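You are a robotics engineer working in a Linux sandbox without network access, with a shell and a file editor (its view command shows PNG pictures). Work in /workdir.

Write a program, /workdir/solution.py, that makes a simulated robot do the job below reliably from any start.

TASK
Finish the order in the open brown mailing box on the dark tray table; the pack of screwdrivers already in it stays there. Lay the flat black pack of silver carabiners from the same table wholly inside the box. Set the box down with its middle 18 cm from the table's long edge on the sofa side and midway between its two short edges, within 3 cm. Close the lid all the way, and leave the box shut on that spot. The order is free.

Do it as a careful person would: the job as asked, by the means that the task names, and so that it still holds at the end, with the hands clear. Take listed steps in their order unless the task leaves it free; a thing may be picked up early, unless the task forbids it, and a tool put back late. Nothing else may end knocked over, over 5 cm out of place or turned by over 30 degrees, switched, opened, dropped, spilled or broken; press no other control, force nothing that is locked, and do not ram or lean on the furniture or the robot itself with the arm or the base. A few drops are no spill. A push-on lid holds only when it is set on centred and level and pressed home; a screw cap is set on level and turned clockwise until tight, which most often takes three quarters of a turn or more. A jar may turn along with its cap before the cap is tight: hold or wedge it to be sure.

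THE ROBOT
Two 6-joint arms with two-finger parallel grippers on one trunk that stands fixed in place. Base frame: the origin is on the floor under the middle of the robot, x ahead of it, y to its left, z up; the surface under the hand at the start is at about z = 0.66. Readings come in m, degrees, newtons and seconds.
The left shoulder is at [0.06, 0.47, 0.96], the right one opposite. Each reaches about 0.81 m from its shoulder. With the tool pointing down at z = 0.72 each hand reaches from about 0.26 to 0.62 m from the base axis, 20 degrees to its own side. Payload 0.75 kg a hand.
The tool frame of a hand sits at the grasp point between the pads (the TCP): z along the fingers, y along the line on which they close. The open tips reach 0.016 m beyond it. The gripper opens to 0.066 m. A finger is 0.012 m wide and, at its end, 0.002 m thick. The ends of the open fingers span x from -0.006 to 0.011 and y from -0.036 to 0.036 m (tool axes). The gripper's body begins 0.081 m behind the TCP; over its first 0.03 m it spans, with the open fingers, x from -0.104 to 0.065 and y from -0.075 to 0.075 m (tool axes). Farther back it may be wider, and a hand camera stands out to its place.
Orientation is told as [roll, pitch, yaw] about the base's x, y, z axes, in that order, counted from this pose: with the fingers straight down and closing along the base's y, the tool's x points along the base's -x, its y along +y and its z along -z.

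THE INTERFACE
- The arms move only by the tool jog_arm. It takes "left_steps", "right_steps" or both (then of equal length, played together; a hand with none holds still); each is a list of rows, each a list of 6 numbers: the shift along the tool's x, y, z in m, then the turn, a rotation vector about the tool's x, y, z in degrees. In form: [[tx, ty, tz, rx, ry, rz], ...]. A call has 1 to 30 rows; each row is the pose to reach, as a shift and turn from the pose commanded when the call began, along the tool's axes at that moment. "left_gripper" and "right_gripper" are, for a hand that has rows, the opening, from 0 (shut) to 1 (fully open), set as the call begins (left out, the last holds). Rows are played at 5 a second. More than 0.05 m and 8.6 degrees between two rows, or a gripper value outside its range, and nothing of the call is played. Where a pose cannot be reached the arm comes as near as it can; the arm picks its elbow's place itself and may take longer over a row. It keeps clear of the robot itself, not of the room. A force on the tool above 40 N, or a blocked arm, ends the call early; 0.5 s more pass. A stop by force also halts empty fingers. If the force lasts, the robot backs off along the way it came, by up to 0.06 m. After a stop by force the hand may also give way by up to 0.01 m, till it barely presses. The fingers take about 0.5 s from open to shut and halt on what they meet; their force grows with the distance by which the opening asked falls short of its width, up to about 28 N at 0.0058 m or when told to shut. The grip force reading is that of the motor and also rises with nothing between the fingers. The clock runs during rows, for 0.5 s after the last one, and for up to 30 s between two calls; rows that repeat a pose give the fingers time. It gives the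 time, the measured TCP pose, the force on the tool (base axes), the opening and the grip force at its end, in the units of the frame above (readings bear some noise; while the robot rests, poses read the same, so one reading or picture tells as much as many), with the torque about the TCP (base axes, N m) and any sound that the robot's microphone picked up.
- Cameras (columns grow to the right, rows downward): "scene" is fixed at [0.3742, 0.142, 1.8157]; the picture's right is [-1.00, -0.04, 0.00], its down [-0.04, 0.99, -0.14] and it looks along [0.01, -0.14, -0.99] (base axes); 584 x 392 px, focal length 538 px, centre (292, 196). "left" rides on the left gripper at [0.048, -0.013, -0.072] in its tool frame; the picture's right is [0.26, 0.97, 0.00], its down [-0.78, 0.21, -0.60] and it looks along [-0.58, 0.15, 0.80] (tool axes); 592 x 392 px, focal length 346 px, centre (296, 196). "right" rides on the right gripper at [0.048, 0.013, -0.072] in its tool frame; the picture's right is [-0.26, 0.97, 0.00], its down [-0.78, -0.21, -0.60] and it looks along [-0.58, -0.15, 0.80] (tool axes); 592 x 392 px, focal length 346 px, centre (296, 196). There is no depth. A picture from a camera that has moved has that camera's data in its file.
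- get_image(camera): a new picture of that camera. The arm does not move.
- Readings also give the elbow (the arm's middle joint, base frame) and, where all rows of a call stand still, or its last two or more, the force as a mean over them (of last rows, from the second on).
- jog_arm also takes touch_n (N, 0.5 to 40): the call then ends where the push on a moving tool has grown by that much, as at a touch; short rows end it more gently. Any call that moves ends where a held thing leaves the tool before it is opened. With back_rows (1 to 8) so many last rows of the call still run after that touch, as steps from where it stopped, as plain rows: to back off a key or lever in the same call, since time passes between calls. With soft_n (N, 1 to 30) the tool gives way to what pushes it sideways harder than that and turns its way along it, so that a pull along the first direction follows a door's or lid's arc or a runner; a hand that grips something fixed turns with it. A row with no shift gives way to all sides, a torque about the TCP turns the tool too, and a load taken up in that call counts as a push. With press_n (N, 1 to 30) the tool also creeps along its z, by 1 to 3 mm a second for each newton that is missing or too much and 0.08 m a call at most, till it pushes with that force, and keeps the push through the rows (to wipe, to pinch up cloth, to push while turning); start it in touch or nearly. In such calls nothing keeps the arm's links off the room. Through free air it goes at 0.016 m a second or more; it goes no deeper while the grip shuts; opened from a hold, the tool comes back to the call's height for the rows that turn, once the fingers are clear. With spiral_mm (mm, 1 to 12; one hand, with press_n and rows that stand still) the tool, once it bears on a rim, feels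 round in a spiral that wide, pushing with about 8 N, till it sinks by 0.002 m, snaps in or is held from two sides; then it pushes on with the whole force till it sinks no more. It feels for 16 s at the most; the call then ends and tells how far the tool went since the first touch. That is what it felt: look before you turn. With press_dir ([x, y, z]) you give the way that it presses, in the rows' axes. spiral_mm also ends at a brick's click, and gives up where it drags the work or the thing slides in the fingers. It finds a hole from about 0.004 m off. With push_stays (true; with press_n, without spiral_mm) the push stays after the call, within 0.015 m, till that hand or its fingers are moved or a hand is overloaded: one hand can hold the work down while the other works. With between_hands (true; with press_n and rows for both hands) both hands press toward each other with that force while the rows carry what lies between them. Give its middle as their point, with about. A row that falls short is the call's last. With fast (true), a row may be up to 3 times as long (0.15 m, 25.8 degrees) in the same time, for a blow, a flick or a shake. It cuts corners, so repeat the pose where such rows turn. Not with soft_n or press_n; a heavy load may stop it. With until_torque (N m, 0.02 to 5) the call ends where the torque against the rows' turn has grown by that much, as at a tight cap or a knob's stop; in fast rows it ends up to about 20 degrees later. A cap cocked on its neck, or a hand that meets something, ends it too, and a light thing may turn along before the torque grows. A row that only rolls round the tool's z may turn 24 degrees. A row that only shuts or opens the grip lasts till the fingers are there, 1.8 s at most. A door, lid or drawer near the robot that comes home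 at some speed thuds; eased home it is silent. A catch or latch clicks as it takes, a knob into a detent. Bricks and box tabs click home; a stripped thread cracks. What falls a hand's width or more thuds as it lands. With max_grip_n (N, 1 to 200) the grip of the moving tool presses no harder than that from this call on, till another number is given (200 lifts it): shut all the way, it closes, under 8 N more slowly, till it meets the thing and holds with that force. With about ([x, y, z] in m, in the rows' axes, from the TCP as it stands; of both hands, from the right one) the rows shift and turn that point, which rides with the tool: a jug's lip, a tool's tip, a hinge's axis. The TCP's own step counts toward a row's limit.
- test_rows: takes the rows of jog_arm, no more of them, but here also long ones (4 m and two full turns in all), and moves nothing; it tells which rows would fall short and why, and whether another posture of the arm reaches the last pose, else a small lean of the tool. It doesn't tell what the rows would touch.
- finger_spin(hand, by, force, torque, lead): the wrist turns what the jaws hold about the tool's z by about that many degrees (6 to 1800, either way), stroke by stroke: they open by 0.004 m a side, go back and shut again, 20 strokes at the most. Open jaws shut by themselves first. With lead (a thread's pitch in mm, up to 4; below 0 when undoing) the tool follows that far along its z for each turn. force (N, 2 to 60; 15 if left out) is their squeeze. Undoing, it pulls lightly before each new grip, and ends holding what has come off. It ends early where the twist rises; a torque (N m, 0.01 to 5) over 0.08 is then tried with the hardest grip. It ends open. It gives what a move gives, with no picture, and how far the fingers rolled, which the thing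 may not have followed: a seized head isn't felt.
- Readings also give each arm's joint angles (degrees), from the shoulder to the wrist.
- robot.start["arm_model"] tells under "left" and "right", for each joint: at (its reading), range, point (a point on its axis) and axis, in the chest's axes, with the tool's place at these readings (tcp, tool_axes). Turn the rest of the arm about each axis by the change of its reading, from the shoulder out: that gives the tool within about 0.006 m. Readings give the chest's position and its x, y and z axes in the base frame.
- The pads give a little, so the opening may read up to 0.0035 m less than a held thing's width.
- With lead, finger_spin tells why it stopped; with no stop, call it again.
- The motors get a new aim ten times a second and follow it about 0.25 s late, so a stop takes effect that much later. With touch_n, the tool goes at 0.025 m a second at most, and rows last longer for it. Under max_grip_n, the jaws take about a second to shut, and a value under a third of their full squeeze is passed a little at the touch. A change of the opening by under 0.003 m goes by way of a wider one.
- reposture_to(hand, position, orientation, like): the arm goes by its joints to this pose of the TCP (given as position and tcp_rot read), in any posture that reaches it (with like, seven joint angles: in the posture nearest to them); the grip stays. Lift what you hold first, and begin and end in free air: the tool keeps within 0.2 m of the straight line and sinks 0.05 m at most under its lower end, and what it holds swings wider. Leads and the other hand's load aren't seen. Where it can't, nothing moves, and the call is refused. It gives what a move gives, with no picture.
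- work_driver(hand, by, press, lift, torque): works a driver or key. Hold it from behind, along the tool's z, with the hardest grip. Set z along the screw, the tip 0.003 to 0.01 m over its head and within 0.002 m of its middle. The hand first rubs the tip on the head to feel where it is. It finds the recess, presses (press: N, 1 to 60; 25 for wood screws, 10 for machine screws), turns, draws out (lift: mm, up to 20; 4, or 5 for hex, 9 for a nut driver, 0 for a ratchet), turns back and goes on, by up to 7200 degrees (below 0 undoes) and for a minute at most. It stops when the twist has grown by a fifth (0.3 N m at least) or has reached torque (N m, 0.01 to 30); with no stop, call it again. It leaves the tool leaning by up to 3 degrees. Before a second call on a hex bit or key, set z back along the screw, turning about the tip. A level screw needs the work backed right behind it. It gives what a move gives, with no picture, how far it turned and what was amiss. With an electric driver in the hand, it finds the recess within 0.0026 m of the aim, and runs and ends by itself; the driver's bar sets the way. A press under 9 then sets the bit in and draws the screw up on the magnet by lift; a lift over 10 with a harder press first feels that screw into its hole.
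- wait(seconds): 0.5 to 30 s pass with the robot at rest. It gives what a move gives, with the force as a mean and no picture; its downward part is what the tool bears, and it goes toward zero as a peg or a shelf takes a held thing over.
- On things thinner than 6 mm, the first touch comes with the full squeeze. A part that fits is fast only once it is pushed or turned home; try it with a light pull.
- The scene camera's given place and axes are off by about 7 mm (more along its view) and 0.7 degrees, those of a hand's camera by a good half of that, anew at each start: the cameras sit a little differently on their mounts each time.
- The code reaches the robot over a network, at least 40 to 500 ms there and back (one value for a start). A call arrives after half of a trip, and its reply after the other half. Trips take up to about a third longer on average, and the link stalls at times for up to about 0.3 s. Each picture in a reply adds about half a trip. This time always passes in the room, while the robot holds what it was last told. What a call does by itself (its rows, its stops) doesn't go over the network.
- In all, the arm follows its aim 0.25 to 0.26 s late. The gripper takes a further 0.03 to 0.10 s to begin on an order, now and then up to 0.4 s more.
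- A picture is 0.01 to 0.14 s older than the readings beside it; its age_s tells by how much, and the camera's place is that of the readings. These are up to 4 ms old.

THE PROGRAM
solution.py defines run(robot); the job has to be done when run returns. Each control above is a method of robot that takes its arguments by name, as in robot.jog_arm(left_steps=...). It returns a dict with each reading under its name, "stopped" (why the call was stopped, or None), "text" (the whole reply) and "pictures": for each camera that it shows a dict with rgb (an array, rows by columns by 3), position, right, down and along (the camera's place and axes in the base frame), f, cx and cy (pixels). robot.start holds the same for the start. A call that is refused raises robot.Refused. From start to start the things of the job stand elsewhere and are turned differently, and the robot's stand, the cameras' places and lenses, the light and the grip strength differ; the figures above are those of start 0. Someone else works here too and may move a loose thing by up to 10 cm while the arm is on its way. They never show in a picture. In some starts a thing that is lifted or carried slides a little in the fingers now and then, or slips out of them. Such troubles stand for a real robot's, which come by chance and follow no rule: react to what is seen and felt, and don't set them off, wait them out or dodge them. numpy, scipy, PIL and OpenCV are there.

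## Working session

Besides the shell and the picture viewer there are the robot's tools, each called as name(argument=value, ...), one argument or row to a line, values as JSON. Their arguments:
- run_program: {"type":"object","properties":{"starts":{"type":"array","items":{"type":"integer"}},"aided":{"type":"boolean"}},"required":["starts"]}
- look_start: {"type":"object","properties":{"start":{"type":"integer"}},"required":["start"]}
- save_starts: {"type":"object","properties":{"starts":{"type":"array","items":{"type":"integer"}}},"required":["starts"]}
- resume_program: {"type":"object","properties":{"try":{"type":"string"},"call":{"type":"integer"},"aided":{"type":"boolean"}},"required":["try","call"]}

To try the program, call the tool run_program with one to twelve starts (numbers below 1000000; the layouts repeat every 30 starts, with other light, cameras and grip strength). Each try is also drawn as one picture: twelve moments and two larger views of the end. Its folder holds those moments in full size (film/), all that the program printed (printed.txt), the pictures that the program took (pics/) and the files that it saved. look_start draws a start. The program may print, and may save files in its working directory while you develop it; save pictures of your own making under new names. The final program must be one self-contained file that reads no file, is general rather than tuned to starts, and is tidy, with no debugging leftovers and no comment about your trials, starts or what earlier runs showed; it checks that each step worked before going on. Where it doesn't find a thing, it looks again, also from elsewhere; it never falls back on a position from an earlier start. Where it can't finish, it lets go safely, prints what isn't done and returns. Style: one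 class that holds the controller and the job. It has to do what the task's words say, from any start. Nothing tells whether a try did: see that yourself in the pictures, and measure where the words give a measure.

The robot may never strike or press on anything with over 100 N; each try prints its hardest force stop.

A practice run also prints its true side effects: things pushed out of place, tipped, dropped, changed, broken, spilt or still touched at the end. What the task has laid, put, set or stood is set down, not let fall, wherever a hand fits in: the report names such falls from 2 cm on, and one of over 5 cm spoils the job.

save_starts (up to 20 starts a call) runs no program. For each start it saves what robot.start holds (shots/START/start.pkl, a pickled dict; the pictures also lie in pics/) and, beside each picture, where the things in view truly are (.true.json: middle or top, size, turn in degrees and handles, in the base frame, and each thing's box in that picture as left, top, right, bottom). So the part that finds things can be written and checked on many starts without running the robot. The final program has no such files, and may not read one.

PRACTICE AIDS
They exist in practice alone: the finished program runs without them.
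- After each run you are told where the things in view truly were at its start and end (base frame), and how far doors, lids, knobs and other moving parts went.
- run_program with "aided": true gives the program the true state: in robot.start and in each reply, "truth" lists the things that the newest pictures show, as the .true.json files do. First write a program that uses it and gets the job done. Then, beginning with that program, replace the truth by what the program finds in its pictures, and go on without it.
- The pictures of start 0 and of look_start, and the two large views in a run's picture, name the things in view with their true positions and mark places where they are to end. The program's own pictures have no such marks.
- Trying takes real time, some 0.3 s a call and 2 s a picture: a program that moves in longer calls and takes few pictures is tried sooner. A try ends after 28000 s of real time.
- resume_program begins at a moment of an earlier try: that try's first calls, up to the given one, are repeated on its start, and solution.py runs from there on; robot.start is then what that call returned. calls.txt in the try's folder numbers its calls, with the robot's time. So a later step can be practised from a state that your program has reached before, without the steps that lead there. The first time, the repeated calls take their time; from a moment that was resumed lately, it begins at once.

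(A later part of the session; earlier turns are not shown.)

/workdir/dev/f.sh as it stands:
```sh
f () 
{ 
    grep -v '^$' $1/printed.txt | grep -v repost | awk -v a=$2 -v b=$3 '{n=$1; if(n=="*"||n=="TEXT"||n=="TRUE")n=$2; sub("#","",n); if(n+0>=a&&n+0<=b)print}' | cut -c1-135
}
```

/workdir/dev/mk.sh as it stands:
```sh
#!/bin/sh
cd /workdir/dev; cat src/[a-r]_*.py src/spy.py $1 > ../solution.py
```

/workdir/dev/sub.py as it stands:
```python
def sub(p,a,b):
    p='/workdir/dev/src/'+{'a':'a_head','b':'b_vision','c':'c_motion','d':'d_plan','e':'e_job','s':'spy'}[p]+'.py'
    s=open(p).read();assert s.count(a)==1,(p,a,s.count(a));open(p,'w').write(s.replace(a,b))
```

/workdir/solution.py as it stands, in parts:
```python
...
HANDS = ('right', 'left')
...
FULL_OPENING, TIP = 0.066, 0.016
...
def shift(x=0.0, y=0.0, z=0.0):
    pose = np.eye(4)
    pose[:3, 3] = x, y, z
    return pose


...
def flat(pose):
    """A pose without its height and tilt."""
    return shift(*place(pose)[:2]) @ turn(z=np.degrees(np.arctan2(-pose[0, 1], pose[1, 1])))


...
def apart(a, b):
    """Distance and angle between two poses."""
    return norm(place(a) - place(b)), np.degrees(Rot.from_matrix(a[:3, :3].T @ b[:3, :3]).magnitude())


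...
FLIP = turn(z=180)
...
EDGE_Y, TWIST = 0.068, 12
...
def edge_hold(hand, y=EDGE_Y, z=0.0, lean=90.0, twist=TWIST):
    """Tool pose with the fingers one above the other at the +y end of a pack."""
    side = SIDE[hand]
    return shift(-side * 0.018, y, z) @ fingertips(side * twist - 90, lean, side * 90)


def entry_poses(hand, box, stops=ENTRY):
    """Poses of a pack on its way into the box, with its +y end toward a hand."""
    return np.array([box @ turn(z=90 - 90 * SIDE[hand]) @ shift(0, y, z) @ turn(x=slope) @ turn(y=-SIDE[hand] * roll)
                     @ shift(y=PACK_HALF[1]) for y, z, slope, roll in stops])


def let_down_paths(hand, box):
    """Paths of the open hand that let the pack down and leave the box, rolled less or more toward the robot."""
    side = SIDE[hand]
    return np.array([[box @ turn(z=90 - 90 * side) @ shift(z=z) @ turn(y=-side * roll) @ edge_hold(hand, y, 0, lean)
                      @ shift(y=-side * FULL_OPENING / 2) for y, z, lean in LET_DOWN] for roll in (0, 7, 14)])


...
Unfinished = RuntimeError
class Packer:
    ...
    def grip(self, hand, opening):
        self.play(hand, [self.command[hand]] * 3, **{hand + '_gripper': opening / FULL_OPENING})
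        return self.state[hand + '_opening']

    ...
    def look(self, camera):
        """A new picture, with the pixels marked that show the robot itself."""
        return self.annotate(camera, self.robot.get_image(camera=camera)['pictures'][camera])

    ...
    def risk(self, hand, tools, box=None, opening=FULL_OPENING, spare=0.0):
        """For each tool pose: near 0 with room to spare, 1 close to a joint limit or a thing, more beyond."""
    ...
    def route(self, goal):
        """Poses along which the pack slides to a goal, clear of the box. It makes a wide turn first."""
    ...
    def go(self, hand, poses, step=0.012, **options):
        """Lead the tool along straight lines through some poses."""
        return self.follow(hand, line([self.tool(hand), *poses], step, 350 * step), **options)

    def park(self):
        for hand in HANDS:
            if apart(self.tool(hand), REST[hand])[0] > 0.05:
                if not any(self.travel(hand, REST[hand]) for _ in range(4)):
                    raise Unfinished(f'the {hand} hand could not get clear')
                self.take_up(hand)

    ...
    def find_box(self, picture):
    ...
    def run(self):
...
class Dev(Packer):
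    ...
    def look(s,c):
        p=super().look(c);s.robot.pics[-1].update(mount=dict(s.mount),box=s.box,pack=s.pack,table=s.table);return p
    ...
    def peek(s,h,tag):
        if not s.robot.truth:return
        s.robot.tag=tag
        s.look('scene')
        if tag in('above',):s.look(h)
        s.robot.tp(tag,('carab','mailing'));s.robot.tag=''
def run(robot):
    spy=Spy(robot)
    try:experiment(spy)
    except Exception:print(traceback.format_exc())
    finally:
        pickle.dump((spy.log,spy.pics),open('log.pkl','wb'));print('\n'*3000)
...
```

```bash
cd /workdir/dev; cat src/e_job.py; cat src/spy.py
```

```text
    def go(self, hand, poses, step=0.012, **options):
        """Lead the tool along straight lines through some poses."""
        return self.follow(hand, line([self.tool(hand), *poses], step, 350 * step), **options)

    def park(self):
        for hand in HANDS:
            if apart(self.tool(hand), REST[hand])[0] > 0.05:
                if not any(self.travel(hand, REST[hand]) for _ in range(4)):
                    raise Unfinished(f'the {hand} hand could not get clear')
                self.take_up(hand)

    def views(self):
        """Pictures of the whole table: two from the scene camera, then one from each hand."""
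        self.park()
        for _ in range(2):
            yield self.look('scene')
        for hand in HANDS:
            self.follow(hand, self.swing(hand, [self.tool(hand), LOOKOUT[hand]]))
            picture = self.look(hand)
            self.take_up(hand)
            yield picture if self.table is None else registered(picture, self.table)

    def locate(self, name):
        """Look for a thing until it is found, and give the picture that shows it."""
        finder = {'table': self.find_table, 'box': self.find_box, 'pack': self.find_pack}[name]
        for picture in self.views():
            if finder(picture):
                return picture
        raise Unfinished(f'the {name} was not found')

    def find_table(self, picture):
        table, box = find_table_and_box(picture)
        self.note('table', table[0], table[1], box[1])
        if min(table[1], box[1]) < 0.45:
            return False
        error = onto_table(picture, table[0])
        if picture['camera'] == 'scene':
            error[0] -= platform_shift(dict(picture, position=picture['position'] + error, hidden=False))
            self.mount['scene'] = error
        self.table = shift(*error) @ table[0]
        self.box = shift(*error[:2], TABLE_Z - box[0][2, 3]) @ box[0]
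        return True

    def find_box(self, picture):
        marks = box_marks if self.lid_open else shut_box_marks
        image, spread = cardboard(picture), (0.008, 0.008, 0, 0, 0, 2)
        fits = [fit(picture, image, marks, self.box, spread, (0.008, 0.004, 0.002)),
                *find(picture, image, marks, self.box, 0.16, range(-30, 31, 3), 0.003, spread)]
        pose, score, share = ranked(fits)[0]
        self.note('box', pose, score, share)
        if score < 0.36 or share < 0.3 or on_table(place(inv(self.table) @ pose)) < 0.01:
            return False
        self.box = pose
        return True

    def box_stayed(self):
        """Whether the box is still where it was last seen, as far as the arms leave it in view."""
        before = self.box
        self.find_box(self.look('scene'))
        after, self.box = self.box, before
        return (np.array(apart(before, after)) < [0.02, 6]).all()

    def find_pack(self, picture):
        """Look for the pack flat on the table, and at any slant in, on or against the box."""
        image, yaws = brightness(picture), range(0, 360, 4)
        best = find(picture, image, pack_marks, self.table, 0.33, yaws, 0.002, (0.005, 0.005, 0, 0, 0, 2))[0]
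        if best[1] < 0.45 or overlap(self.box, best[0]) > 0.005:
            spread = (0.005, 0.005, 0.015, 9, 9, 2)
            slanting = ranked([fit(picture, image, pack_marks, best[0], spread),
                               *find(picture, image, pack_marks, self.box @ shift(z=0.04), 0.26, yaws, 0.002, spread)])[0]
            if slanting[1] > best[1] + (0 if overlap(self.box, slanting[0]) > 0.025 else 0.1):
                best = slanting
        pose, score, share = best
        self.note('pack', pose, score, share)
        if score < 0.26 or share < 0.4:
            return False
        if pose[2, 3] < TABLE_Z + 0.025 and tilt(pose) < 12 and overlap(self.box, pose) < 0.04:
            pose = shift(z=TABLE_Z) @ flat(shift(*onto_table(picture, pose)) @ pose)
        self.pack = pose
        return True

    def sight_pack(self, camera, expected):
        """The pack's pose as a camera sees it near an expected one, or None."""
        picture = self.look(camera)
        image = brightness(picture)
        spread = (0.005, 0.005, 0.001, 3, 3, 2.5) if camera == 'scene' else (0.005, 0.005, 0.006, 2.5, 2.5, 2.5)
        guesses = (find(picture, image, pack_marks, expected @ shift(z=z), 0.06, range(-20, 21, 4), 0.002, spread)[0][0]
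                   for z in (0, 0.012, -0.012))
        fits = []
        for guess in chain([expected], guesses):
            fits.append(fit(picture, image, pack_marks, guess, spread, (0.004, 0.002, 0.001)))
            if fits[-1][1] > 0.44:
                break
        pose, score, share = ranked(fits)[0]
        self.note('sight', pose, score, share, camera)
        return pose if score > 0.27 and share > 0.2 else None

    def straddle(self, hand, hold):
        """Guided by the hand's camera, set the open fingertips on the card astride a blister.

        False if the pack may have been moved: a wide offset from the scene camera's view is trusted once it repeats.
        """
        views = np.array([shift(z=0.1) @ self.pack @ hold @ shift(back) for back in (0.07, 0.04, 0)])
        self.travel(hand, views[(self.risk(hand, views) + [0, 0.3, 0.6]).argmin()])
        seen = self.pack
        for height in (0.035, 0.017):
            seen = self.sight_pack(hand, seen)
            if seen is None or (np.array(apart(seen @ hold, self.pack @ hold)) > [0.05, 15]).any():
                return False
            self.settle(hand, seen @ shift(z=height) @ hold, 0.002)
        known, self.offset[hand] = self.offset[hand], place(seen @ hold - self.pack @ hold)
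        self.note('offset', self.offset[hand])
        if min(norm(self.offset[hand]), norm(self.offset[hand] - known)) > 0.02:
            return False
        self.go(hand, [seen @ shift(z=0.003) @ hold], 0.003, free=False)
        return True

    def drag_pack(self, route):
        """Pinch a blister and slide the pack along as much of a route as one hand can reach."""
        hand, hold, width, route = self.plan_drag(route)
        opening = width + 0.015
        self.grip(hand, opening)
        self.missed.append((hand, width))
        if self.straddle(hand, hold):
            if (abs(self.grip(hand, 0) - width) < 0.007
                    and self.follow(hand, route @ inv(self.pack) @ self.tool(hand), free=False)):
                self.missed.clear()
            self.grip(hand, opening)
        self.go(hand, [shift(z=0.04) @ self.tool(hand)])

    def holding(self, hand):
        return 0.0005 < self.state[hand + '_opening'] < 0.017

    def pick_up(self, hand):
        """Reach under the header where it stands out over the table's edge, raise it and pinch it."""
        self.grip(hand, FULL_OPENING)
        self.travel(hand, self.pack @ edge_hold(hand, 0.13, 0.1, 50, 2))
        seen, hold = self.sight_pack(hand, self.pack), edge_hold(hand)
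        if seen is None or apart(seen @ hold, self.pack @ hold)[0] > 0.05 or not self.box_stayed():
            return False
        self.note('offset', place(seen @ hold - self.pack @ hold))
        pack = shift(*place(seen @ hold - self.pack @ hold)) @ self.pack
        before, under, raised, pinched = (pack @ edge_hold(hand, y, z, 69) for y, z in (
            (0.14, 0.004), (EDGE_Y - 0.002, 0.004), (EDGE_Y - 0.005, 0.03), (EDGE_Y - 0.008, 0.06)))
        if (self.go(hand, [shift(z=0.07) @ before, before, under], 0.016)
                and self.go(hand, [raised], 0.004, free=False)):
            self.go(hand, [pinched], 0.007, free=False, **{hand + '_gripper': 0})
            if self.holding(hand):
                return True
            self.go(hand, [under], 0.007, free=False, **{hand + '_gripper': 1})
        back = shift(*place(before - under)) @ self.tool(hand)
        self.go(hand, [back, shift(z=0.1) @ back])
        return False

    def lift(self, hand):
        """Raise the pack until its far end is above the box's rim, clear of the platform."""
        raised = shift(z=0.14) @ self.tool(hand)
        outline = apply(self.pack, corners(PACK_HALF))
        away = max(0, PLATFORM[1, 0] + 0.04 - outline[:, 0].min())
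        return self.go(hand, [shift(z=-0.05) @ raised, shift(away) @ raised], 0.02) and self.holding(hand)

    def put_back(self, hand, pack):
        """Lay the held pack down on the table, in a pose with its +y end toward the hand."""
        standing = pack @ edge_hold(hand, EDGE_Y - 0.02, 0.075, 69)
        self.go(hand, [shift(z=0.13) @ standing, standing], free=False)
        self.grip(hand, FULL_OPENING)
        self.go(hand, [pack @ edge_hold(hand, y, z, 50) for y, z in ((0.05, 0.035), (0.14, 0.035), (0.14, 0.13))],
                0.007, free=False)

    def align(self, hand, flip):
        """Steer the held pack over the box by the scene camera. Gives the pose of the box to aim for, or None."""
        hold, aim, far_end = edge_hold(hand), self.box, shift(y=-PACK_HALF[1])
        stop = np.array(ENTRY[:1])
        for _ in range(6):
            wanted = entry_poses(hand, self.box, stop)[0]
            if not (self.go(hand, entry_poses(hand, aim, stop) @ hold, 0.02) and self.holding(hand)):
                break
            seen = self.sight_pack('scene', wanted @ flip)
            if seen is None:
                stop = stop - [0, 0, 3, 8]
                continue
            seen, goal = flat(seen @ flip @ far_end), flat(wanted @ far_end)
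            aim = goal @ inv(seen) @ flat(self.tool(hand) @ inv(hold) @ far_end) @ inv(goal) @ self.box
            self.note('aim', inv(goal) @ seen, inv(self.box) @ aim)
            if (np.array(apart(aim, self.box)) > [0.05, 18]).any():
                break
            if (np.array(apart(seen, goal)) < [0.012, 4]).all():
                return aim
        return None

    def lay_in(self, hand, flip):
        """Stand the far end of the held pack in the box, and let the near end down on the lower finger."""
        aim = self.align(hand, flip)
        if aim is None:
            return
        entry = entry_poses(hand, aim) @ edge_hold(hand)
        if not (self.go(hand, entry[:3], 0.008) and self.holding(hand)):
            self.go(hand, entry[:1])
            return
        self.go(hand, entry[3:], 0.005, free=False)
        self.grip(hand, FULL_OPENING)
        self.peek('scene', 'open')
        paths = let_down_paths(hand, self.box)
        offset = shift(*place(entry[-1] - entry_poses(hand, self.box)[-1] @ edge_hold(hand)))
        path = offset @ paths[self.risk(hand, paths).max(1).argmin()]
        self.go(hand, path[:-1], 0.007, free=False)
        self.go(hand, path[-1:])

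    def hand_over(self, giver, taker):
        """The other hand pinches the foot of the held pack, and the first one lets go."""
        meeting = self.meeting(giver, taker)
        if not self.go(giver, [meeting @ edge_hold(giver)], 0.02):
            return False
        self.grip(taker, FULL_OPENING)
        self.travel(taker, meeting @ FLIP @ edge_hold(taker, 0.14, 0.1, 50, 2))
        seen = self.sight_pack(taker, meeting)
        if seen is None or not self.holding(giver):
            return False
        before, around = (seen @ FLIP @ edge_hold(taker, y, 0.006) for y in (0.145, EDGE_Y))
        if self.go(taker, [shift(z=0.05) @ before, before, around], 0.016):
            self.grip(taker, 0)
            self.peek('scene', 'both')
        free = giver if self.holding(taker) else taker
        self.grip(free, FULL_OPENING)
        self.go(free, [self.tool(free) @ shift(z=-0.08)])
        return self.travel(free, REST[free]) and self.holding(taker)

    def carry_pack(self, picker, layer):
        """Take the pack from the table's edge into the box; put it back if that cannot be done."""
        try:
            if self.pick_up(picker) and self.lift(picker):
                if picker == layer:
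                    self.lay_in(layer, np.eye(4))
                elif self.hand_over(picker, layer):
                    self.lay_in(layer, FLIP)
        finally:
            for hand in filter(self.holding, HANDS):
                self.put_back(hand, self.pack if hand == picker else self.pack @ FLIP)

    def next_step(self):
        """Take the next step toward getting the pack into the box."""
        if self.pack[2, 3] > TABLE_Z + 0.025 or tilt(self.pack) > 12:
            return self.drag_pack(self.route_off_rim())
        picker, spot = self.plan_pick()
        tip = place(inv(self.table) @ self.pack @ edge_hold(picker) @ shift(z=TIP))
        self.note('step', picker, inv(self.table) @ spot, inv(self.table) @ self.pack, on_table(tip))
        if on_table(tip) > -0.013 or apart(self.pack, spot)[1] > 15 or self.pick_risk(picker, self.pack) > MAX_RISK:
            route = self.route(spot)
            lack = 0.035 - on_table(apply(inv(self.table) @ route[len(route) // 4:], PACK_WEIGHT)).min()
            room = BOX_RANGE[0] - (inv(self.table) @ self.box)[0, 3]
            if lack > 0 and room > 0.012:
                return self.shove(0, min(lack + 0.015, room))
            return self.drag_pack(route)
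        (cost, move), layer = self.plan_laying(picker), picker
        if cost > MAX_RISK:
            layer = HANDS[picker == HANDS[0]]
            cost, move = self.plan_laying(layer)
        self.note('lay', cost, layer, move)
        if cost > MAX_RISK:
            raise Unfinished('the inside of the box is out of reach')
        if any(move):
            axis = np.abs(move).argmax()
            return self.shove(axis, move[axis])
        return self.carry_pack(picker, layer)

    def is_packed(self):
        outline = apply(inv(self.box) @ self.pack, corners(PACK_HALF))
        return (abs(outline[:, :2]) < np.add(BOX_HALF, 0.012)).all() and outline[:, 2].max() < BOX_HEIGHT + WALL

    def fill_box(self):
        for _ in range(16):
            self.locate('box')
            self.locate('pack')
            if self.is_packed():
                return
            self.next_step()
        raise Unfinished('the pack would not go into the box')

    def shove(self, axis, distance):
        """Slide the box along one of its axes, and note by how much the push fell short."""
        cost, hand, start = self.plan_shove(axis, distance)
        self.note('shove', cost, hand, axis, distance)
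        if cost > 4 * MAX_RISK:
            raise Unfinished('the box is out of reach')
        way, kind = self.box[:3, axis] * np.sign(distance), (hand, axis, distance > 0)
        slack = self.slack.get(kind, 0)
        start = shift(*way * slack) @ start
        self.grip(hand, FULL_OPENING)
        pushed = False
        if self.travel(hand, shift(z=0.06) @ start) and self.box_stayed():
            pushed = self.go(hand, [start], 0.005) and self.tool(hand)[2, 3] < start[2, 3] + 0.014
            if pushed:
                self.go(hand, [shift(*way * (abs(distance) + RUN_UP)) @ start], 0.007, free=False)
                self.box = shift(*way * abs(distance)) @ self.box
            else:
                slack -= 0.012
            back = shift(*-way * 0.012) @ self.tool(hand)
            self.go(hand, [back, shift(z=0.06) @ back])
        expected = self.box
        self.locate('box')
        self.slack[kind] = np.clip(slack + pushed * way @ place(expected - self.box), -0.025, 0.02)

    def move_box(self, spot, accuracy):
        """Slide the box until its middle is on a spot."""
        for tolerance in np.linspace(accuracy, 0.021, 10):
            error = place(inv(self.box) @ spot)[:2]
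            self.note('error', error)
            if norm(error) < tolerance:
                return
            axis = abs(error).argmax()
            self.shove(axis, error[axis])
        raise Unfinished('the box would not go to its spot')

    def tip_lid(self):
        """Push the open lid from behind until it falls and covers the pack."""
        uncovered = cover(self.locate('box'), self.box)
        for _ in range(4):
            hand, path = self.plan_lid()
            self.grip(hand, 0)
            if self.travel(hand, path[0]) and self.box_stayed():
                if self.settle(hand, path[1], 0.005):
                    self.go(hand, path[2:], 0.008, free=False)
                self.go(hand, [self.tool(hand) @ shift(z=-0.06)])
            if cover(self.locate('box'), self.box) > uncovered + 0.5:
                self.lid_open = False
                return
        raise Unfinished('the lid would not come down')

    def press(self, x, height):
        """Ease the shut fingertips down to a height over the box and press. Gives the height at which they stand firm."""
        spot = self.box @ shift(x, 0, BOX_HEIGHT + 0.05)
        options = [(hand, spot @ fingertips(heading, lean), (lean / 50) ** 2)
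                   for hand, heading, lean in product(HANDS, range(-135, 136, 45), (0, 12, 24, 36))]
        hand, above, _ = min(options, key=lambda option: self.risk(*option[:2], opening=0, spare=0.03) + option[2]
                             + apart(option[1], self.tool(option[0]))[0])
        self.grip(hand, 0)
        self.travel(hand, above)
        self.go(hand, [shift(z=height - spot[2, 3]) @ above], 0.002, free=False)
        self.play(hand, [self.command[hand]] * 15, press_n=10, press_dir=(-self.command[hand][2, :3]).tolist())
        self.command[hand] = self.tool(hand)
        height = (self.tool(hand) @ shift(0.003, 0, TIP))[2, 3]
        self.go(hand, [above], free=False)
        self.note('press', height - TABLE_Z)
        return height

    def close_lid(self):
        """Tip the lid over, and press its front edge until it is as low as its hinge."""
        self.tip_lid()
        for _ in range(3):
            hinge = self.press(0.07, TABLE_Z + BOX_HEIGHT + 0.025)
            front = self.press(-0.075, hinge - 0.007)
            self.locate('box')
            if front < hinge + 0.003:
                return
        raise Unfinished('the lid would not go all the way down')

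    def prepare(self):
        """Take the arms out of the view, check their cameras and find the table with the box."""
        for hand in HANDS:
            self.follow(hand, self.swing(hand, [self.tool(hand), REST[hand]]), free=False)
            self.take_up(hand)
            self.calibrate(hand)
        self.locate('table')

    def run(self):
        open_items = ['lay the carabiners in the box', 'close the lid', 'set the box on its spot', 'clear the hands']
        try:
            self.prepare()
            self.fill_box()
            del open_items[0]
            self.move_box(self.closing_spot(), 0.012)
            self.close_lid()
            del open_items[0]
            self.move_box(self.table @ SPOT, 0.018)
            del open_items[0]
            self.park()
        except (Unfinished, self.robot.Refused) as reason:
            print(f'Stopped: {reason}. Not done: {"; ".join(open_items)}.')
            with suppress(Unfinished, self.robot.Refused):
                self.park()

import pickle,time,traceback
np.set_printoptions(precision=4,suppress=True,linewidth=200)
class Spy:
    """development wrapper: logs calls, pictures and truth"""
    def __init__(s,r):
        s.r=r;s.start=r.start;s.Refused=r.Refused;s.log=[];s.pics=[];s.truth={};s.last=r.start;s.n=0;s.tag='';s.upd(r.start)
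    def upd(s,r):
        for t in (r.get('truth') or []):
            if isinstance(t,dict): s.truth[t['name']]=t
    def jog_arm(s,**k):
        r=s.r.jog_arm(**k);s.n+=1;s.upd(r);s.last=r
        extra=[l for l in r['text'].split('\n') if l and not l.startswith(('left_','right_','chest','t:')) and 'joints allow' not in l and 'stops so far' not in l]
        if extra:print('  TEXT',s.n,extra)
        return r
    def reposture_to(s,**k):
        s.n+=1;r=s.r.reposture_to(**k);s.last=r;h=k['hand'];print('  repost',r['t'],r['stopped'],r[h+'_position'],r[h+'_tcp_rot']);return r
    def wait(s,**k):
        s.n+=1;r=s.r.wait(**k);s.last=r;return r
    def get_image(s,camera):
        r=s.r.get_image(camera=camera);s.n+=1;s.upd(r)
        s.pics.append(dict(n=s.n,cam=camera,tag=s.tag,truth=dict(s.truth),seen=[t['name'] for t in r.get('truth') or []],state={k:v for k,v in s.last.items() if k.startswith(('left','right'))}))
        return r
    def pose(s,name):
        t=s.truth[name]
        if name=='mailing box':return shift(*t['centre'][:2],.66)@turn(z=t['yaw']+90)
        if name=='tray table':return shift(*t['top'])@turn(z=t['yaw']+90)
        return shift(*t['centre'][:2],t['centre'][2]-.007)@turn(z=t['yaw'])
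    def tp(s,tag='',keys=('carab','mailing')):
        if not s.truth:return
        B=s.pose('mailing box');P=inv(B)@s.pose('carabiner pack');t=s.truth['carabiner pack']
        print('TRUE',s.n,tag,'pack in box',(place(P)*1000).round(),'y%.0f'%yaw(P),'t',t['tilt'],((np.array(t['foot_top_z'])-.66)*1000).round(),'box',place(B)[:2],'%.0f'%yaw(B),'lid',s.truth['mailing box lid']['now'])
class Dev(Packer):
    def follow(s,hand,path,*a,**k):
        t0=s.tool(hand);c0=s.command[hand];r=super().follow(hand,path,*a,**k);t=s.tool(hand);L=s.state
        s.robot.log.append((hand,s.joints(hand,np.array([t0,c0,t,s.command[hand]])),s.joints(hand,np.array(path)),r,a,k))
        print(f"  #{s.robot.n} t{L['t']:.0f} {hand} to",place(path[-1]).round(3),'err mm',((place(t)-place(path[-1]))*1000).round(1),'%.1f deg'%apart(t,path[-1])[1],'F',L[hand+'_wrist_force'],'op',L[hand+'_opening'],'' if r else 'STOP')
        return r
    def note(s,tag,*a):
        r=s.robot
        def f(x):
            if isinstance(x,np.ndarray) and x.shape==(4,4): return '[%.3f %.3f %.3f y%.0f t%.0f]'%(*place(x),yaw(x),tilt(x))
            if isinstance(x,(float,np.floating)): return '%.3f'%x
            return str(x)
        e=''
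        name={'box':'mailing box','pack':'carabiner pack','sight':'carabiner pack'}.get(tag)
        if name in r.truth:
            L=shift(*place(inv(a[0])@s.tool(a[-1]))) if tag=='sight' and a[-1]!='scene' else np.eye(4);t=r.pose(name)
            e='ERR %s yaw %.1f'%((place(a[0]@L-t@L)*1000).round(0),yaw(inv(t)@a[0]))
        if r.pics and name:r.pics[-1].setdefault('fits',[]).append((tag,a))
        print('*',r.n,tag,*map(f,a),e)
    def look(s,c):
        p=super().look(c);s.robot.pics[-1].update(mount=dict(s.mount),box=s.box,pack=s.pack,table=s.table);return p
    def fill_box(s):
        super().fill_box();s.robot.tp('packed')
    def peek(s,h,tag):
        if not s.robot.truth:return
        s.robot.tag=tag
        s.look('scene')
        if tag in('above',):s.look(h)
        s.robot.tp(tag,('carab','mailing'));s.robot.tag=''
def run(robot):
    spy=Spy(robot)
    try:experiment(spy)
    except Exception:print(traceback.format_exc())
    finally:
        pickle.dump((spy.log,spy.pics),open('log.pkl','wb'));print('\n'*3000)
```

```bash
cd /workdir/runs; . ../dev/f.sh; f 026_start31 28 56; ls 026_start31/pics; cat ../dev/v.py; echo; f 026_start37 28 60
```

```text
* 28 sight [0.316 -0.251 0.665 y-174 t4] 0.389 0.830 right ERR [13. -1.  2.] yaw -7.0
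* 29 box [0.494 0.009 0.660 y-0 t0] 0.682 1.000 ERR [-2. -7.  0.] yaw -0.2
* 29 offset [0.0149 0.0107 0.0033] 
  #30 t82 right to [ 0.306 -0.334  0.673] err mm [-2.   0.7 -0.5] 0.6 deg F [6.4, -2.9, 0.5] op 0.066 
  #31 t84 right to [ 0.305 -0.331  0.699] err mm [ 0.  -2.3 -1.7] 0.7 deg F [4.7, -2.8, -17.6] op 0.066 
  #32 t86 right to [ 0.305 -0.328  0.729] err mm [ 1.2 -2.1 -0.8] 0.9 deg F [5.8, -1.1, -15.8] op 0.002 
  #33 t88 right to [ 0.339 -0.33   0.868] err mm [-2.4 -1.8 -1.9] 0.8 deg F [-4.5, 1.2, -12.6] op 0.0017 
  #34 t92 right to [ 0.451 -0.09   0.889] err mm [-1.6 -3.8 -6.4] 1.1 deg F [-13.1, -9.0, 3.1] op 0.0017 
TRUE 37 dropped pack in box [-50.   0. 160.] y-157 t 40 [ 74. 259.] box [0.496 0.016] 0 lid 100.0
  #38 t96 right to [ 0.477 -0.036  0.894] err mm [-0.7  2.3  1.1] 0.3 deg F [-14.9, -11.6, 3.2] op 0.002 
* 39 sight [0.478 0.066 0.833 y-155 t41] 0.655 0.964 scene ERR [ 5. -9. -0.] yaw -0.6
* 39 aim [0.033 -0.016 0.000 y11 t0] [0.005 -0.017 -0.000 y-11 t0] 
  #40 t103 right to [ 0.473 -0.049  0.894] err mm [-0.4  0.3  2.2] 1.2 deg F [14.3, 9.7, -10.3] op 0.002 
* 41 sight [0.483 0.049 0.833 y-162 t40] 0.624 0.963 scene ERR [ 4. -9. -0.] yaw 0.5
* 41 aim [0.020 0.001 0.000 y6 t0] [0.008 -0.017 0.000 y-17 t0] 
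  #42 t110 right to [ 0.473 -0.046  0.894] err mm [ 0.7 -2.1  3.8] 0.9 deg F [13.2, 9.7, -7.6] op 0.002 
* 43 sight [0.485 0.049 0.835 y-163 t41] 0.558 0.961 scene ERR [ 4. -9.  3.] yaw 0.2
* 43 aim [0.020 0.004 0.000 y7 t0] [0.012 -0.017 0.000 y-25 t0] 
  #45 t125 right to [ 0.287 -0.327  0.741] err mm [ 2.6 -1.2 -1.4] 1.2 deg F [-4.9, 1.4, 10.8] op 0.002 
  TEXT 47 ['heard: thud']
  #48 t135 right to [ 0.308 -0.414  0.8  ] err mm [ 2.5 -1.1 -1.2] 0.5 deg F [10.1, -3.1, -11.4] op 0.066 
  #49 t138 right to [ 0.24 -0.5   1.1 ] err mm [-1.1  1.6 -0. ] 1.2 deg F [0.3, -1.4, -9.0] op 0.066 
* 51 box [0.494 0.009 0.660 y-0 t0] 0.680 1.000 ERR [-2. -7.  0.] yaw -0.2
* 52 pack [0.474 0.037 0.677 y-8 t14] 0.133 1.000 ERR [180. 367. 677.] yaw -86.9
* 53 pack [0.473 0.037 0.678 y-8 t14] 0.133 1.000 ERR [179. 367. 678.] yaw -86.9
  #54 t162 right to [ 0.24 -0.17  1.1 ] err mm [-1.1 -0.7  1.8] 0.8 deg F [-9.6, -13.4, -12.1] op 0.066 
* 56 pack [0.478 -0.059 0.700 y-179 t4] 0.138 0.971 ERR [184. 271. 700.] yaw 101.8
000_left.json
000_left.png
000_right.json
000_right.png
000_scene.json
000_scene.png
004_right.json
004_right.png
008_left.json
008_left.png
009_scene.json
009_scene.png
010_scene.json
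010_scene.png
011_scene.json
011_scene.png
015_right.json
015_right.png
017_right.json
017_right.png
030_scene.json
030_scene.png
031_scene.json
031_scene.png
035_right.json
035_right.png
036_scene.json
036_scene.png
046_scene.json
046_scene.png
048_scene.json
048_scene.png
051_scene.json
051_scene.png
054_scene.json
054_scene.png
064_scene.json
064_scene.png
065_scene.json
065_scene.png
066_scene.json
066_scene.png
069_right.json
069_right.png
073_left.json
073_left.png
from off import *
# v.py cols scale run:n,n,n ...
T=[]
for a in sys.argv[3:]:
    run,ns=a.split(':');ns=[int(x) for x in ns.split(',')]
    for m,b,p in runpics(glob.glob('../runs/'+run.replace('_','_start'))[0],only=ns):
        it=[({'box':box_marks}.get(t,pack_marks),x[0]) for t,x in m.get('fits',[])]
        im=draw(p,it);cv2.putText(im,f"{run} {m['n']} {m['tag']}",(4,14),0,.45,(0,255,255));T.append(im)
sheet(T,int(sys.argv[1]),sc=float(sys.argv[2]))

  #28 t80 right to [ 0.34  -0.162  0.69 ] err mm [0.8 1.7 0.8] 0.2 deg F [-8.3, -7.9, 6.9] op 0.051 
  #29 t81 right to [ 0.34  -0.162  0.69 ] err mm [2.1 1.2 0.1] 0.4 deg F [6.1, 8.8, -6.2] op 0.051 
  #30 t82 right to [ 0.34  -0.162  0.69 ] err mm [-1.6 -2.1 -0.4] 0.6 deg F [7.4, 6.5, -11.3] op 0.051 
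* 30 offset [-0.0061  0.0143 -0.003 ] 
  #31 t84 right to [ 0.34  -0.162  0.676] err mm [1.2 1.6 2.8] 0.4 deg F [-10.1, -11.3, 14.1] op 0.0507 
  #33 t91 right to [ 0.332 -0.312  0.679] err mm [2.6 1.8 0. ] 0.6 deg F [7.5, 7.3, -11.3] op 0.0367 
  #35 t96 right to [ 0.334 -0.311  0.719] err mm [ 2.2 -0.6 -0.9] 0.4 deg F [8.7, 3.9, -12.8] op 0.0507 
  #36 t100 right to [ 0.24 -0.5   1.1 ] err mm [-4.1  2.2  0.3] 0.4 deg F [3.3, 1.8, -7.5] op 0.0507 
* 38 box [0.520 -0.050 0.660 y0 t0] 0.698 1.000 ERR [  6. -17.   0.] yaw 0.0
* 39 pack [0.293 -0.330 0.660 y-170 t0] 0.548 0.728 ERR [  7. -22.   0.] yaw -1.9
* 39 step right [-0.110 -0.257 0.000 y-168 t0] [-0.115 -0.258 0.000 y-170 t0] -0.029 
* 39 lay 0.092 right (0, np.float64(0.0)) 
  #41 t114 right to [ 0.303 -0.472  0.77 ] err mm [0.6 0.  0.5] 0.6 deg F [4.0, -1.8, 5.2] op 0.0658 
* 42 sight [0.292 -0.303 0.662 y-168 t1] 0.381 0.629 right ERR [ 5.  3. -1.] yaw -0.4
* 43 box [0.520 -0.050 0.660 y0 t0] 0.697 1.000 ERR [  6. -17.   0.] yaw 0.0
* 43 offset [0.0015 0.0263 0.0006] 
  #44 t134 right to [ 0.291 -0.386  0.67 ] err mm [ 1.8 -0.8 -0.4] 0.3 deg F [5.4, -3.8, 1.6] op 0.0658 
  #45 t136 right to [ 0.29  -0.383  0.696] err mm [ 1.2 -1.1 -1.2] 0.7 deg F [2.8, -2.3, -16.6] op 0.0661 
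  #46 t139 right to [ 0.29  -0.381  0.726] err mm [ 0.5  0.5 -0.1] 1.3 deg F [3.2, -2.3, -14.1] op 0.002 
  #47 t141 right to [ 0.316 -0.38   0.866] err mm [ 1.1 -0.2  0.7] 0.6 deg F [-2.9, 0.7, -13.4] op 0.0014 
  #48 t144 right to [ 0.402 -0.25   0.879] err mm [-0.7 -0.9 -3.8] 0.6 deg F [-6.1, -2.4, 4.1] op 0.0014 
TRUE 51 dropped pack in box [-146. -120.  143.] y-162 t 35 [ 76. 224.] box [ 0.514 -0.033] 0 lid 100.0
  #52 t152 right to [ 0.503 -0.095  0.894] err mm [-2.6  0.1 -2.1] 0.4 deg F [-14.1, -7.4, 4.1] op 0.0014 
* 53 sight [0.486 -0.012 0.824 y-160 t38] 0.665 0.942 scene ERR [ 10. -19.   5.] yaw 0.8
* 53 aim [0.048 0.001 0.000 y9 t0] [0.025 -0.005 0.000 y-8 t0] 
  #54 t160 right to [ 0.522 -0.096  0.894] err mm [-1.4 -2.  -3.8] 0.7 deg F [14.5, 5.4, -9.3] op 0.002 
* 55 sight [0.512 -0.028 0.856 y-167 t45] 0.471 0.939 scene ERR [ -1. -26.  48.] yaw 1.0
* 55 aim [0.008 0.026 0.000 y-0 t0] [0.031 0.019 0.000 y-8 t0] 
  #56 t163 right to [ 0.528 -0.073  0.894] err mm [-0.3 -0.  -2.2] 0.7 deg F [-14.5, -10.1, 2.2] op 0.002 
* 57 sight [0.523 -0.001 0.845 y-167 t45] 0.495 0.938 scene ERR [  2. -24.  36.] yaw 1.0
* 57 aim [-0.005 -0.002 0.000 y-1 t0] [0.028 0.017 0.000 y-7 t0] 
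  #58 t169 right to [ 0.527 -0.051  0.801] err mm [ 2.3 -2.4  3.2] 0.5 deg F [-14.2, -11.4, 6.6] op 0.0017 
  #59 t172 right to [ 0.528 -0.046  0.765] err mm [5.  1.2 5.8] 2.1 deg F [-11.4, -11.0, 8.8] op 0.0017 
```

```bash
cd /workdir/runs/026_start31; cat calls.txt | sed -n 44,64p | cut -c1-150; ls film; python3 -c "
import cv2,numpy as np
ims=[cv2.imread('pics/%03d_scene.png'%n) for n in (36,46,54,64)]
cv2.imwrite('/tmp/m.png',np.vstack([np.hstack(ims[:2]),np.hstack(ims[2:])]))"
```

```text
44 121.9 s jog_arm
45 124.7 s jog_arm
46 126.3 s jog_arm
47 132.9 s jog_arm
48 134.7 s jog_arm
49 138.5 s jog_arm
50 139.3 s reposture_to
51 139.4 s get_image
52 140.7 s get_image
53 149.8 s get_image
54 162.0 s jog_arm
55 162.1 s get_image
56 164.2 s reposture_to
57 176.8 s jog_arm
58 176.9 s get_image
59 179.0 s reposture_to
00_0s.png
01_13s.png
02_19s.png
03_43s.png
04_54s.png
05_77s.png
06_95s.png
07_103s.png
08_110s.png
09_139s.png
10_150s.png
11_179s.png
```

View /tmp/m.png

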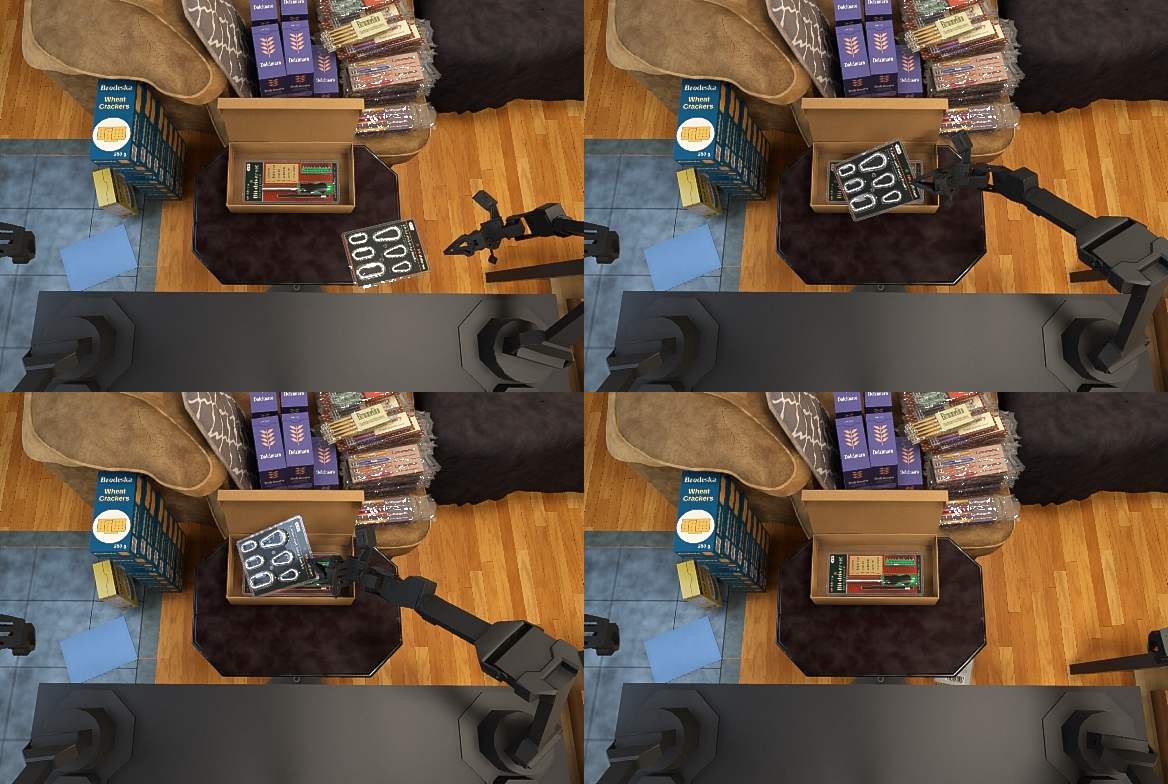

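```bash
cd /workdir/dev; cat sub.py; cp -r src src_old3; cat > /tmp/ed.py <<'EOF'
import sys; sys.path.insert(0,'/workdir/dev')
from sub import sub
sub('a','''def line(poses''','''def near(a, b, distance, angle):
    return (np.array(apart(a, b)) < [distance, angle]).all()


def line(poses''')
sub('b','''all((np.array(apart(pose, other)) > [0.02, 13]).any() for other in poses)''','''not any(near(pose, other, 0.02, 13) for other in poses)''')
sub('b','''    near, wide = (cv2''','''    fine, wide = (cv2''')
sub('b','''(near - wide)''','''(fine - wide)''')
sub('e','''        """Whether the box is still where it was last seen, as far as the arms leave it in view."""
        before = self.box
        self.find_box(self.look('scene'))
        after, self.box = self.box, before
        return (np.array(apart(before, after)) < [0.02, 6]).all()
''','''        """Whether a glimpse past the arm shows the box where it was. One that a clear view has disproved is ignored."""
        before = self.box
        self.find_box(self.look('scene'))
        glimpse, self.box = self.box, before
        if any(near(glimpse, pose, 0.02, 6) for pose in (before, *self.alarms)):
            return True
        self.alarms = [glimpse]
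        return False
''')
sub('c','''        self.missed = []
''','''        self.missed = []
        self.alarms = []
''')
sub('e','''seen is None or (np.array(apart(seen @ hold, self.pack @ hold)) > [0.05, 15]).any():''','''seen is None or not near(seen @ hold, self.pack @ hold, 0.05, 15):''')
sub('e','''            if (np.array(apart(aim, self.box)) > [0.05, 18]).any():
                break
            if (np.array(apart(seen, goal)) < [0.012, 4]).all():
''','''            if not near(aim, self.box, 0.05, 18):
                break
            if near(seen, goal, 0.012, 4):
''')
sub('e','''    def put_back(self, hand, pack):
        """Lay the held pack down on the table, in a pose with its +y end toward the hand."""
        standing = pack @ edge_hold(hand, EDGE_Y - 0.02, 0.075, 69)
        self.go(hand, [shift(z=0.13) @ standing, standing], free=False)
        self.grip(hand, FULL_OPENING)
        self.go(hand, [pack @ edge_hold(hand, y, z, 50) for y, z in ((0.05, 0.035), (0.14, 0.035), (0.14, 0.13))],
                0.007, free=False)
''','''    def let_down(self, hand, path):
        """Open the hand under the standing pack's near end, lower that on the finger and draw out."""
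        self.grip(hand, FULL_OPENING)
        self.peek('scene', 'open')
        self.go(hand, path[:-1], 0.007, free=False)
        self.go(hand, path[-1:])

    def put_back(self, hand, pack):
        """Lay the held pack down on the table, in a pose with its +y end toward the hand."""
        frame = pack @ inv(flat(entry_poses(hand, np.eye(4))[-1]))
        standing = entry_poses(hand, frame)[-1] @ edge_hold(hand)
        self.go(hand, [shift(z=0.13) @ standing], 0.02)
        self.go(hand, [standing], 0.008, free=False)
        self.let_down(hand, shift(z=-0.028) @ let_down_paths(hand, frame)[0])
''')
sub('e','''        self.grip(hand, FULL_OPENING)
        self.peek('scene', 'open')
        paths = let_down_paths(hand, self.box)
''','''        paths = let_down_paths(hand, self.box)
''')
sub('e','''        path = offset @ paths[self.risk(hand, paths).max(1).argmin()]
        self.go(hand, path[:-1], 0.007, free=False)
        self.go(hand, path[-1:])
''','''        self.let_down(hand, offset @ paths[self.risk(hand, paths).max(1).argmin()])
''')
sub('e','''"""Stand the far end of the held pack in the box, and let the near end down on the lower finger."""''','''"""Stand the far end of the held pack in the box, and let the near end down."""''')
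sub('e','''            for hand in filter(self.holding, HANDS):
                self.put_back(hand, self.pack if hand == picker else self.pack @ FLIP)
''','''            for hand in filter(self.holding, HANDS):
                inland = self.route(self.pack @ shift(y=-0.09))[-1]
                self.put_back(hand, inland if hand == picker else inland @ FLIP)
''')
EOF
python3 /tmp/ed.py; cat > j3.py <<'EOF'
class Back(Dev):
    done=False
    def align(s,hand,flip):
        r=super().align(hand,flip)
        if not s.done:
            s.done=True;return None
        return r
    def put_back(s,*a):
        super().put_back(*a);s.park();s.peek('scene','putback')
    def move_box(s,*a):raise Unfinished('test over')
def experiment(r): Back(r).run()
EOF
./mk.sh j3.py; python3 -c "import ast;ast.parse(open('../solution.py').read())"; cat s.py
```

```text
def sub(p,a,b):
    p='/workdir/dev/src/'+{'a':'a_head','b':'b_vision','c':'c_motion','d':'d_plan','e':'e_job','s':'spy'}[p]+'.py'
    s=open(p).read();assert s.count(a)==1,(p,a,s.count(a));open(p,'w').write(s.replace(a,b))
import sys,glob,re
# s.py RUN [starts] : one short story per try
for d in sorted(glob.glob(f'/workdir/runs/{sys.argv[1]}_start*'),key=lambda d:int(d.split('start')[-1])):
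    s=d.split('start')[-1]
    if sys.argv[2:] and s not in sys.argv[2:]:continue
    o=[];lo={}
    for l in open(d+'/printed.txt'):
        w=l.replace('[',' ').replace(']',' ').split()
        if not w:continue
        if w[0]=='*':
            t=w[2]
            if t=='drag':o.append(f'drag{w[1]}:{w[4][0]}{float(w[3]):.0f}')
            elif t=='offset':o.append('o%.0f'%(1000*sum(float(x)**2 for x in w[3:6])**.5))
            elif t=='shove':o.append(f'{"XY"[int(w[5])]}{w[4][0]}{float(w[6])*1000:+.0f}')
            elif t=='lay':o.append(f'lay{w[1]}:{w[4][0]}')
            elif t=='aim':o.append('a')
            elif t=='lid':o.append('lid')
            elif t=='press':o.append('p%.0f'%(1000*float(w[3])))
            elif t in('box','pack','sight'):lo[t]=min(lo.get(t,1),float(w[8]))
        elif w[0]=='TEXT':
            o.append('!%s%s'%(w[1],'reach' if 'out of reach' in l else 'LEFT' if 'left the tool' in l else 'touch' if 'as was asked' in l else 'FORCE' if 'its limit' in l else '' if 'heard' in l else l[10:90])+''.join(re.findall('heard:([a-z, ]*)',l)))
        elif w[0]=='TRUE':
            if w[2] in('packed','dropped'):o.append(w[2][:2]+'(%s)'%' '.join(w[6:14]))
        elif not(w[0][0]=='#' or w[0]=='repost'):o.append('<<'+l.strip()[:55 if w[0]=='Stopped:' else 150]+'>>')
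    print(s,*o,'|',*['%s%.2f'%(k[0],v) for k,v in lo.items()])
```

run_program(
  starts=[31,33,37,41,44,47],
  aided=true,
)

```text
start 31: the program ran to its end; ended at 217 s after 88 calls; force stops 0; side effects: none; picture: runs/027_start31/film.png
truly, at the start (base frame, m): carabiner pack middle [0.299, -0.149, 0.667], turned -177.0 degrees; mailing box middle [0.496, 0.016, 0.704], turned -90.0 degrees; tray table top [0.407, 0.0, 0.66], turned -90.0 degrees; mailing box lid middle [0.606, 0.016, 0.855], turned to 100.0 degrees (shut 0.0, open 100.0); screwdriver pack middle [0.494, 0.016, 0.678], turned 0.0 degrees
truly, at the end (base frame, m): carabiner pack middle [0.494, 0.077, 0.698], turned 180.0 degrees; mailing box middle [0.496, 0.016, 0.704], turned -90.0 degrees; tray table top [0.407, 0.0, 0.66], turned -90.0 degrees; mailing box lid middle [0.606, 0.016, 0.855], turned to 100.0 degrees (shut 0.0, open 100.0)
truly, parts that move: mailing box lid turns from 0 (shut) to 100 (open) degrees: 100 at the start, 100 to 100 on the way, 100 at the end

start 33: the program ran to its end; ended at 186 s after 83 calls; force stops 0; side effects: none; picture: runs/027_start33/film.png
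truly, at the start (base frame, m): carabiner pack middle [0.295, -0.072, 0.667], turned -14.0 degrees; mailing box middle [0.53, 0.03, 0.704], turned -90.0 degrees; tray table top [0.407, 0.05, 0.66], turned -90.0 degrees; mailing box lid middle [0.64, 0.03, 0.855], turned to 100.0 degrees (shut 0.0, open 100.0); screwdriver pack middle [0.528, 0.03, 0.678], turned 0.0 degrees
truly, at the end (base frame, m): carabiner pack middle [0.525, -0.03, 0.699], turned 0.0 degrees; mailing box middle [0.53, 0.03, 0.704], turned -90.0 degrees; tray table top [0.407, 0.05, 0.66], turned -90.0 degrees; mailing box lid middle [0.64, 0.03, 0.855], turned to 100.0 degrees (shut 0.0, open 100.0)
truly, parts that move: mailing box lid turns from 0 (shut) to 100 (open) degrees: 100 at the start, 100 to 100 on the way, 100 at the end

start 37: the program ran to its end; ended at 289 s after 104 calls; force stops 1, the hardest at 42 N; side effects: none; picture: runs/027_start37/film.png
truly, at the start (base frame, m): carabiner pack middle [0.288, -0.07, 0.667], turned 167.0 degrees; mailing box middle [0.514, -0.033, 0.704], turned -90.0 degrees; tray table top [0.407, -0.05, 0.66], turned -90.0 degrees; mailing box lid middle [0.624, -0.033, 0.855], turned to 100.0 degrees (shut 0.0, open 100.0); screwdriver pack middle [0.512, -0.033, 0.678], turned 0.0 degrees
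truly, at the end (base frame, m): carabiner pack middle [0.512, 0.025, 0.698], turned 180.0 degrees; mailing box middle [0.514, -0.033, 0.704], turned -90.0 degrees; tray table top [0.407, -0.05, 0.66], turned -90.0 degrees; mailing box lid middle [0.624, -0.033, 0.855], turned to 100.0 degrees (shut 0.0, open 100.0)
truly, parts that move: mailing box lid turns from 0 (shut) to 100 (open) degrees: 100 at the start, 100 to 100 on the way, 100 at the end

start 41: the program ran to its end; ended at 294 s after 128 calls; force stops 0; side effects: none; picture: runs/027_start41/film.png
truly, at the start (base frame, m): carabiner pack middle [0.276, 0.165, 0.667], turned -132.0 degrees; mailing box middle [0.325, 0.407, 0.704], turned -45.0 degrees; tray table top [0.252, 0.323, 0.66], turned -45.0 degrees; mailing box lid middle [0.403, 0.485, 0.855], turned to 100.0 degrees (shut 0.0, open 100.0); tape measure card middle [0.548, -0.689, 0.806], turned -45.0 degrees; tape measure middle [0.514, -0.722, 0.822], turned -45.0 degrees; tape measure middle [0.656, -0.581, 0.822], turned -45.0 degrees; tape measure card middle [0.689, -0.548, 0.806], turned -45.0 degrees; screwdriver pack middle [0.324, 0.406, 0.678], turned 45.0 degrees
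truly, at the end (base frame, m): carabiner pack middle [0.452, 0.313, 0.699], turned -141.0 degrees; mailing box middle [0.433, 0.33, 0.704], turned -48.0 degrees; tray table top [0.252, 0.323, 0.66], turned -45.0 degrees; mailing box lid middle [0.515, 0.403, 0.855], turned to 100.0 degrees (shut 0.0, open 100.0); blue-cord bungee jar middle [0.375, -0.862, 0.907], turned -45.0 degrees; strapped blue-cord bungee bundle middle [0.375, -0.862, 0.894], turned 43.0 degrees
truly, parts that move: mailing box lid turns from 0 (shut) to 100 (open) degrees: 100 at the start, 100 to 100 on the way, 100 at the end

start 44: the program ran to its end; ended at 303 s after 116 calls; force stops 0; side effects: none; picture: runs/027_start44/film.png
truly, at the start (base frame, m): carabiner pack middle [0.285, -0.047, 0.667], turned -176.0 degrees; mailing box middle [0.484, -0.066, 0.704], turned -90.0 degrees; tray table top [0.407, -0.05, 0.66], turned -90.0 degrees; mailing box lid middle [0.594, -0.066, 0.855], turned to 100.0 degrees (shut 0.0, open 100.0); screwdriver pack middle [0.482, -0.066, 0.678], turned 0.0 degrees
truly, at the end (base frame, m): carabiner pack middle [0.489, -0.008, 0.698], turned -180.0 degrees; mailing box middle [0.491, -0.067, 0.704], turned -88.0 degrees; tray table top [0.407, -0.05, 0.66], turned -90.0 degrees; mailing box lid middle [0.601, -0.063, 0.855], turned to 100.0 degrees (shut 0.0, open 100.0)
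truly, parts that move: mailing box lid turns from 0 (shut) to 100 (open) degrees: 100 at the start, 100 to 100 on the way, 100 at the end

start 47: the program ran to its end; ended at 236 s after 98 calls; force stops 0; side effects: none; picture: runs/027_start47/film.png
truly, at the start (base frame, m): carabiner pack middle [0.314, -0.015, 0.667], turned -179.0 degrees; mailing box middle [0.505, 0.037, 0.704], turned -90.0 degrees; tray table top [0.407, 0.05, 0.66], turned -90.0 degrees; mailing box lid middle [0.615, 0.037, 0.855], turned to 100.0 degrees (shut 0.0, open 100.0); screwdriver pack middle [0.503, 0.037, 0.678], turned 0.0 degrees
truly, at the end (base frame, m): carabiner pack middle [0.504, 0.097, 0.698], turned 179.0 degrees; mailing box middle [0.505, 0.037, 0.704], turned -90.0 degrees; tray table top [0.407, 0.05, 0.66], turned -90.0 degrees; mailing box lid middle [0.615, 0.037, 0.855], turned to 100.0 degrees (shut 0.0, open 100.0)
truly, parts that move: mailing box lid turns from 0 (shut) to 100 (open) degrees: 100 at the start, 100 to 100 on the way, 100 at the end
```

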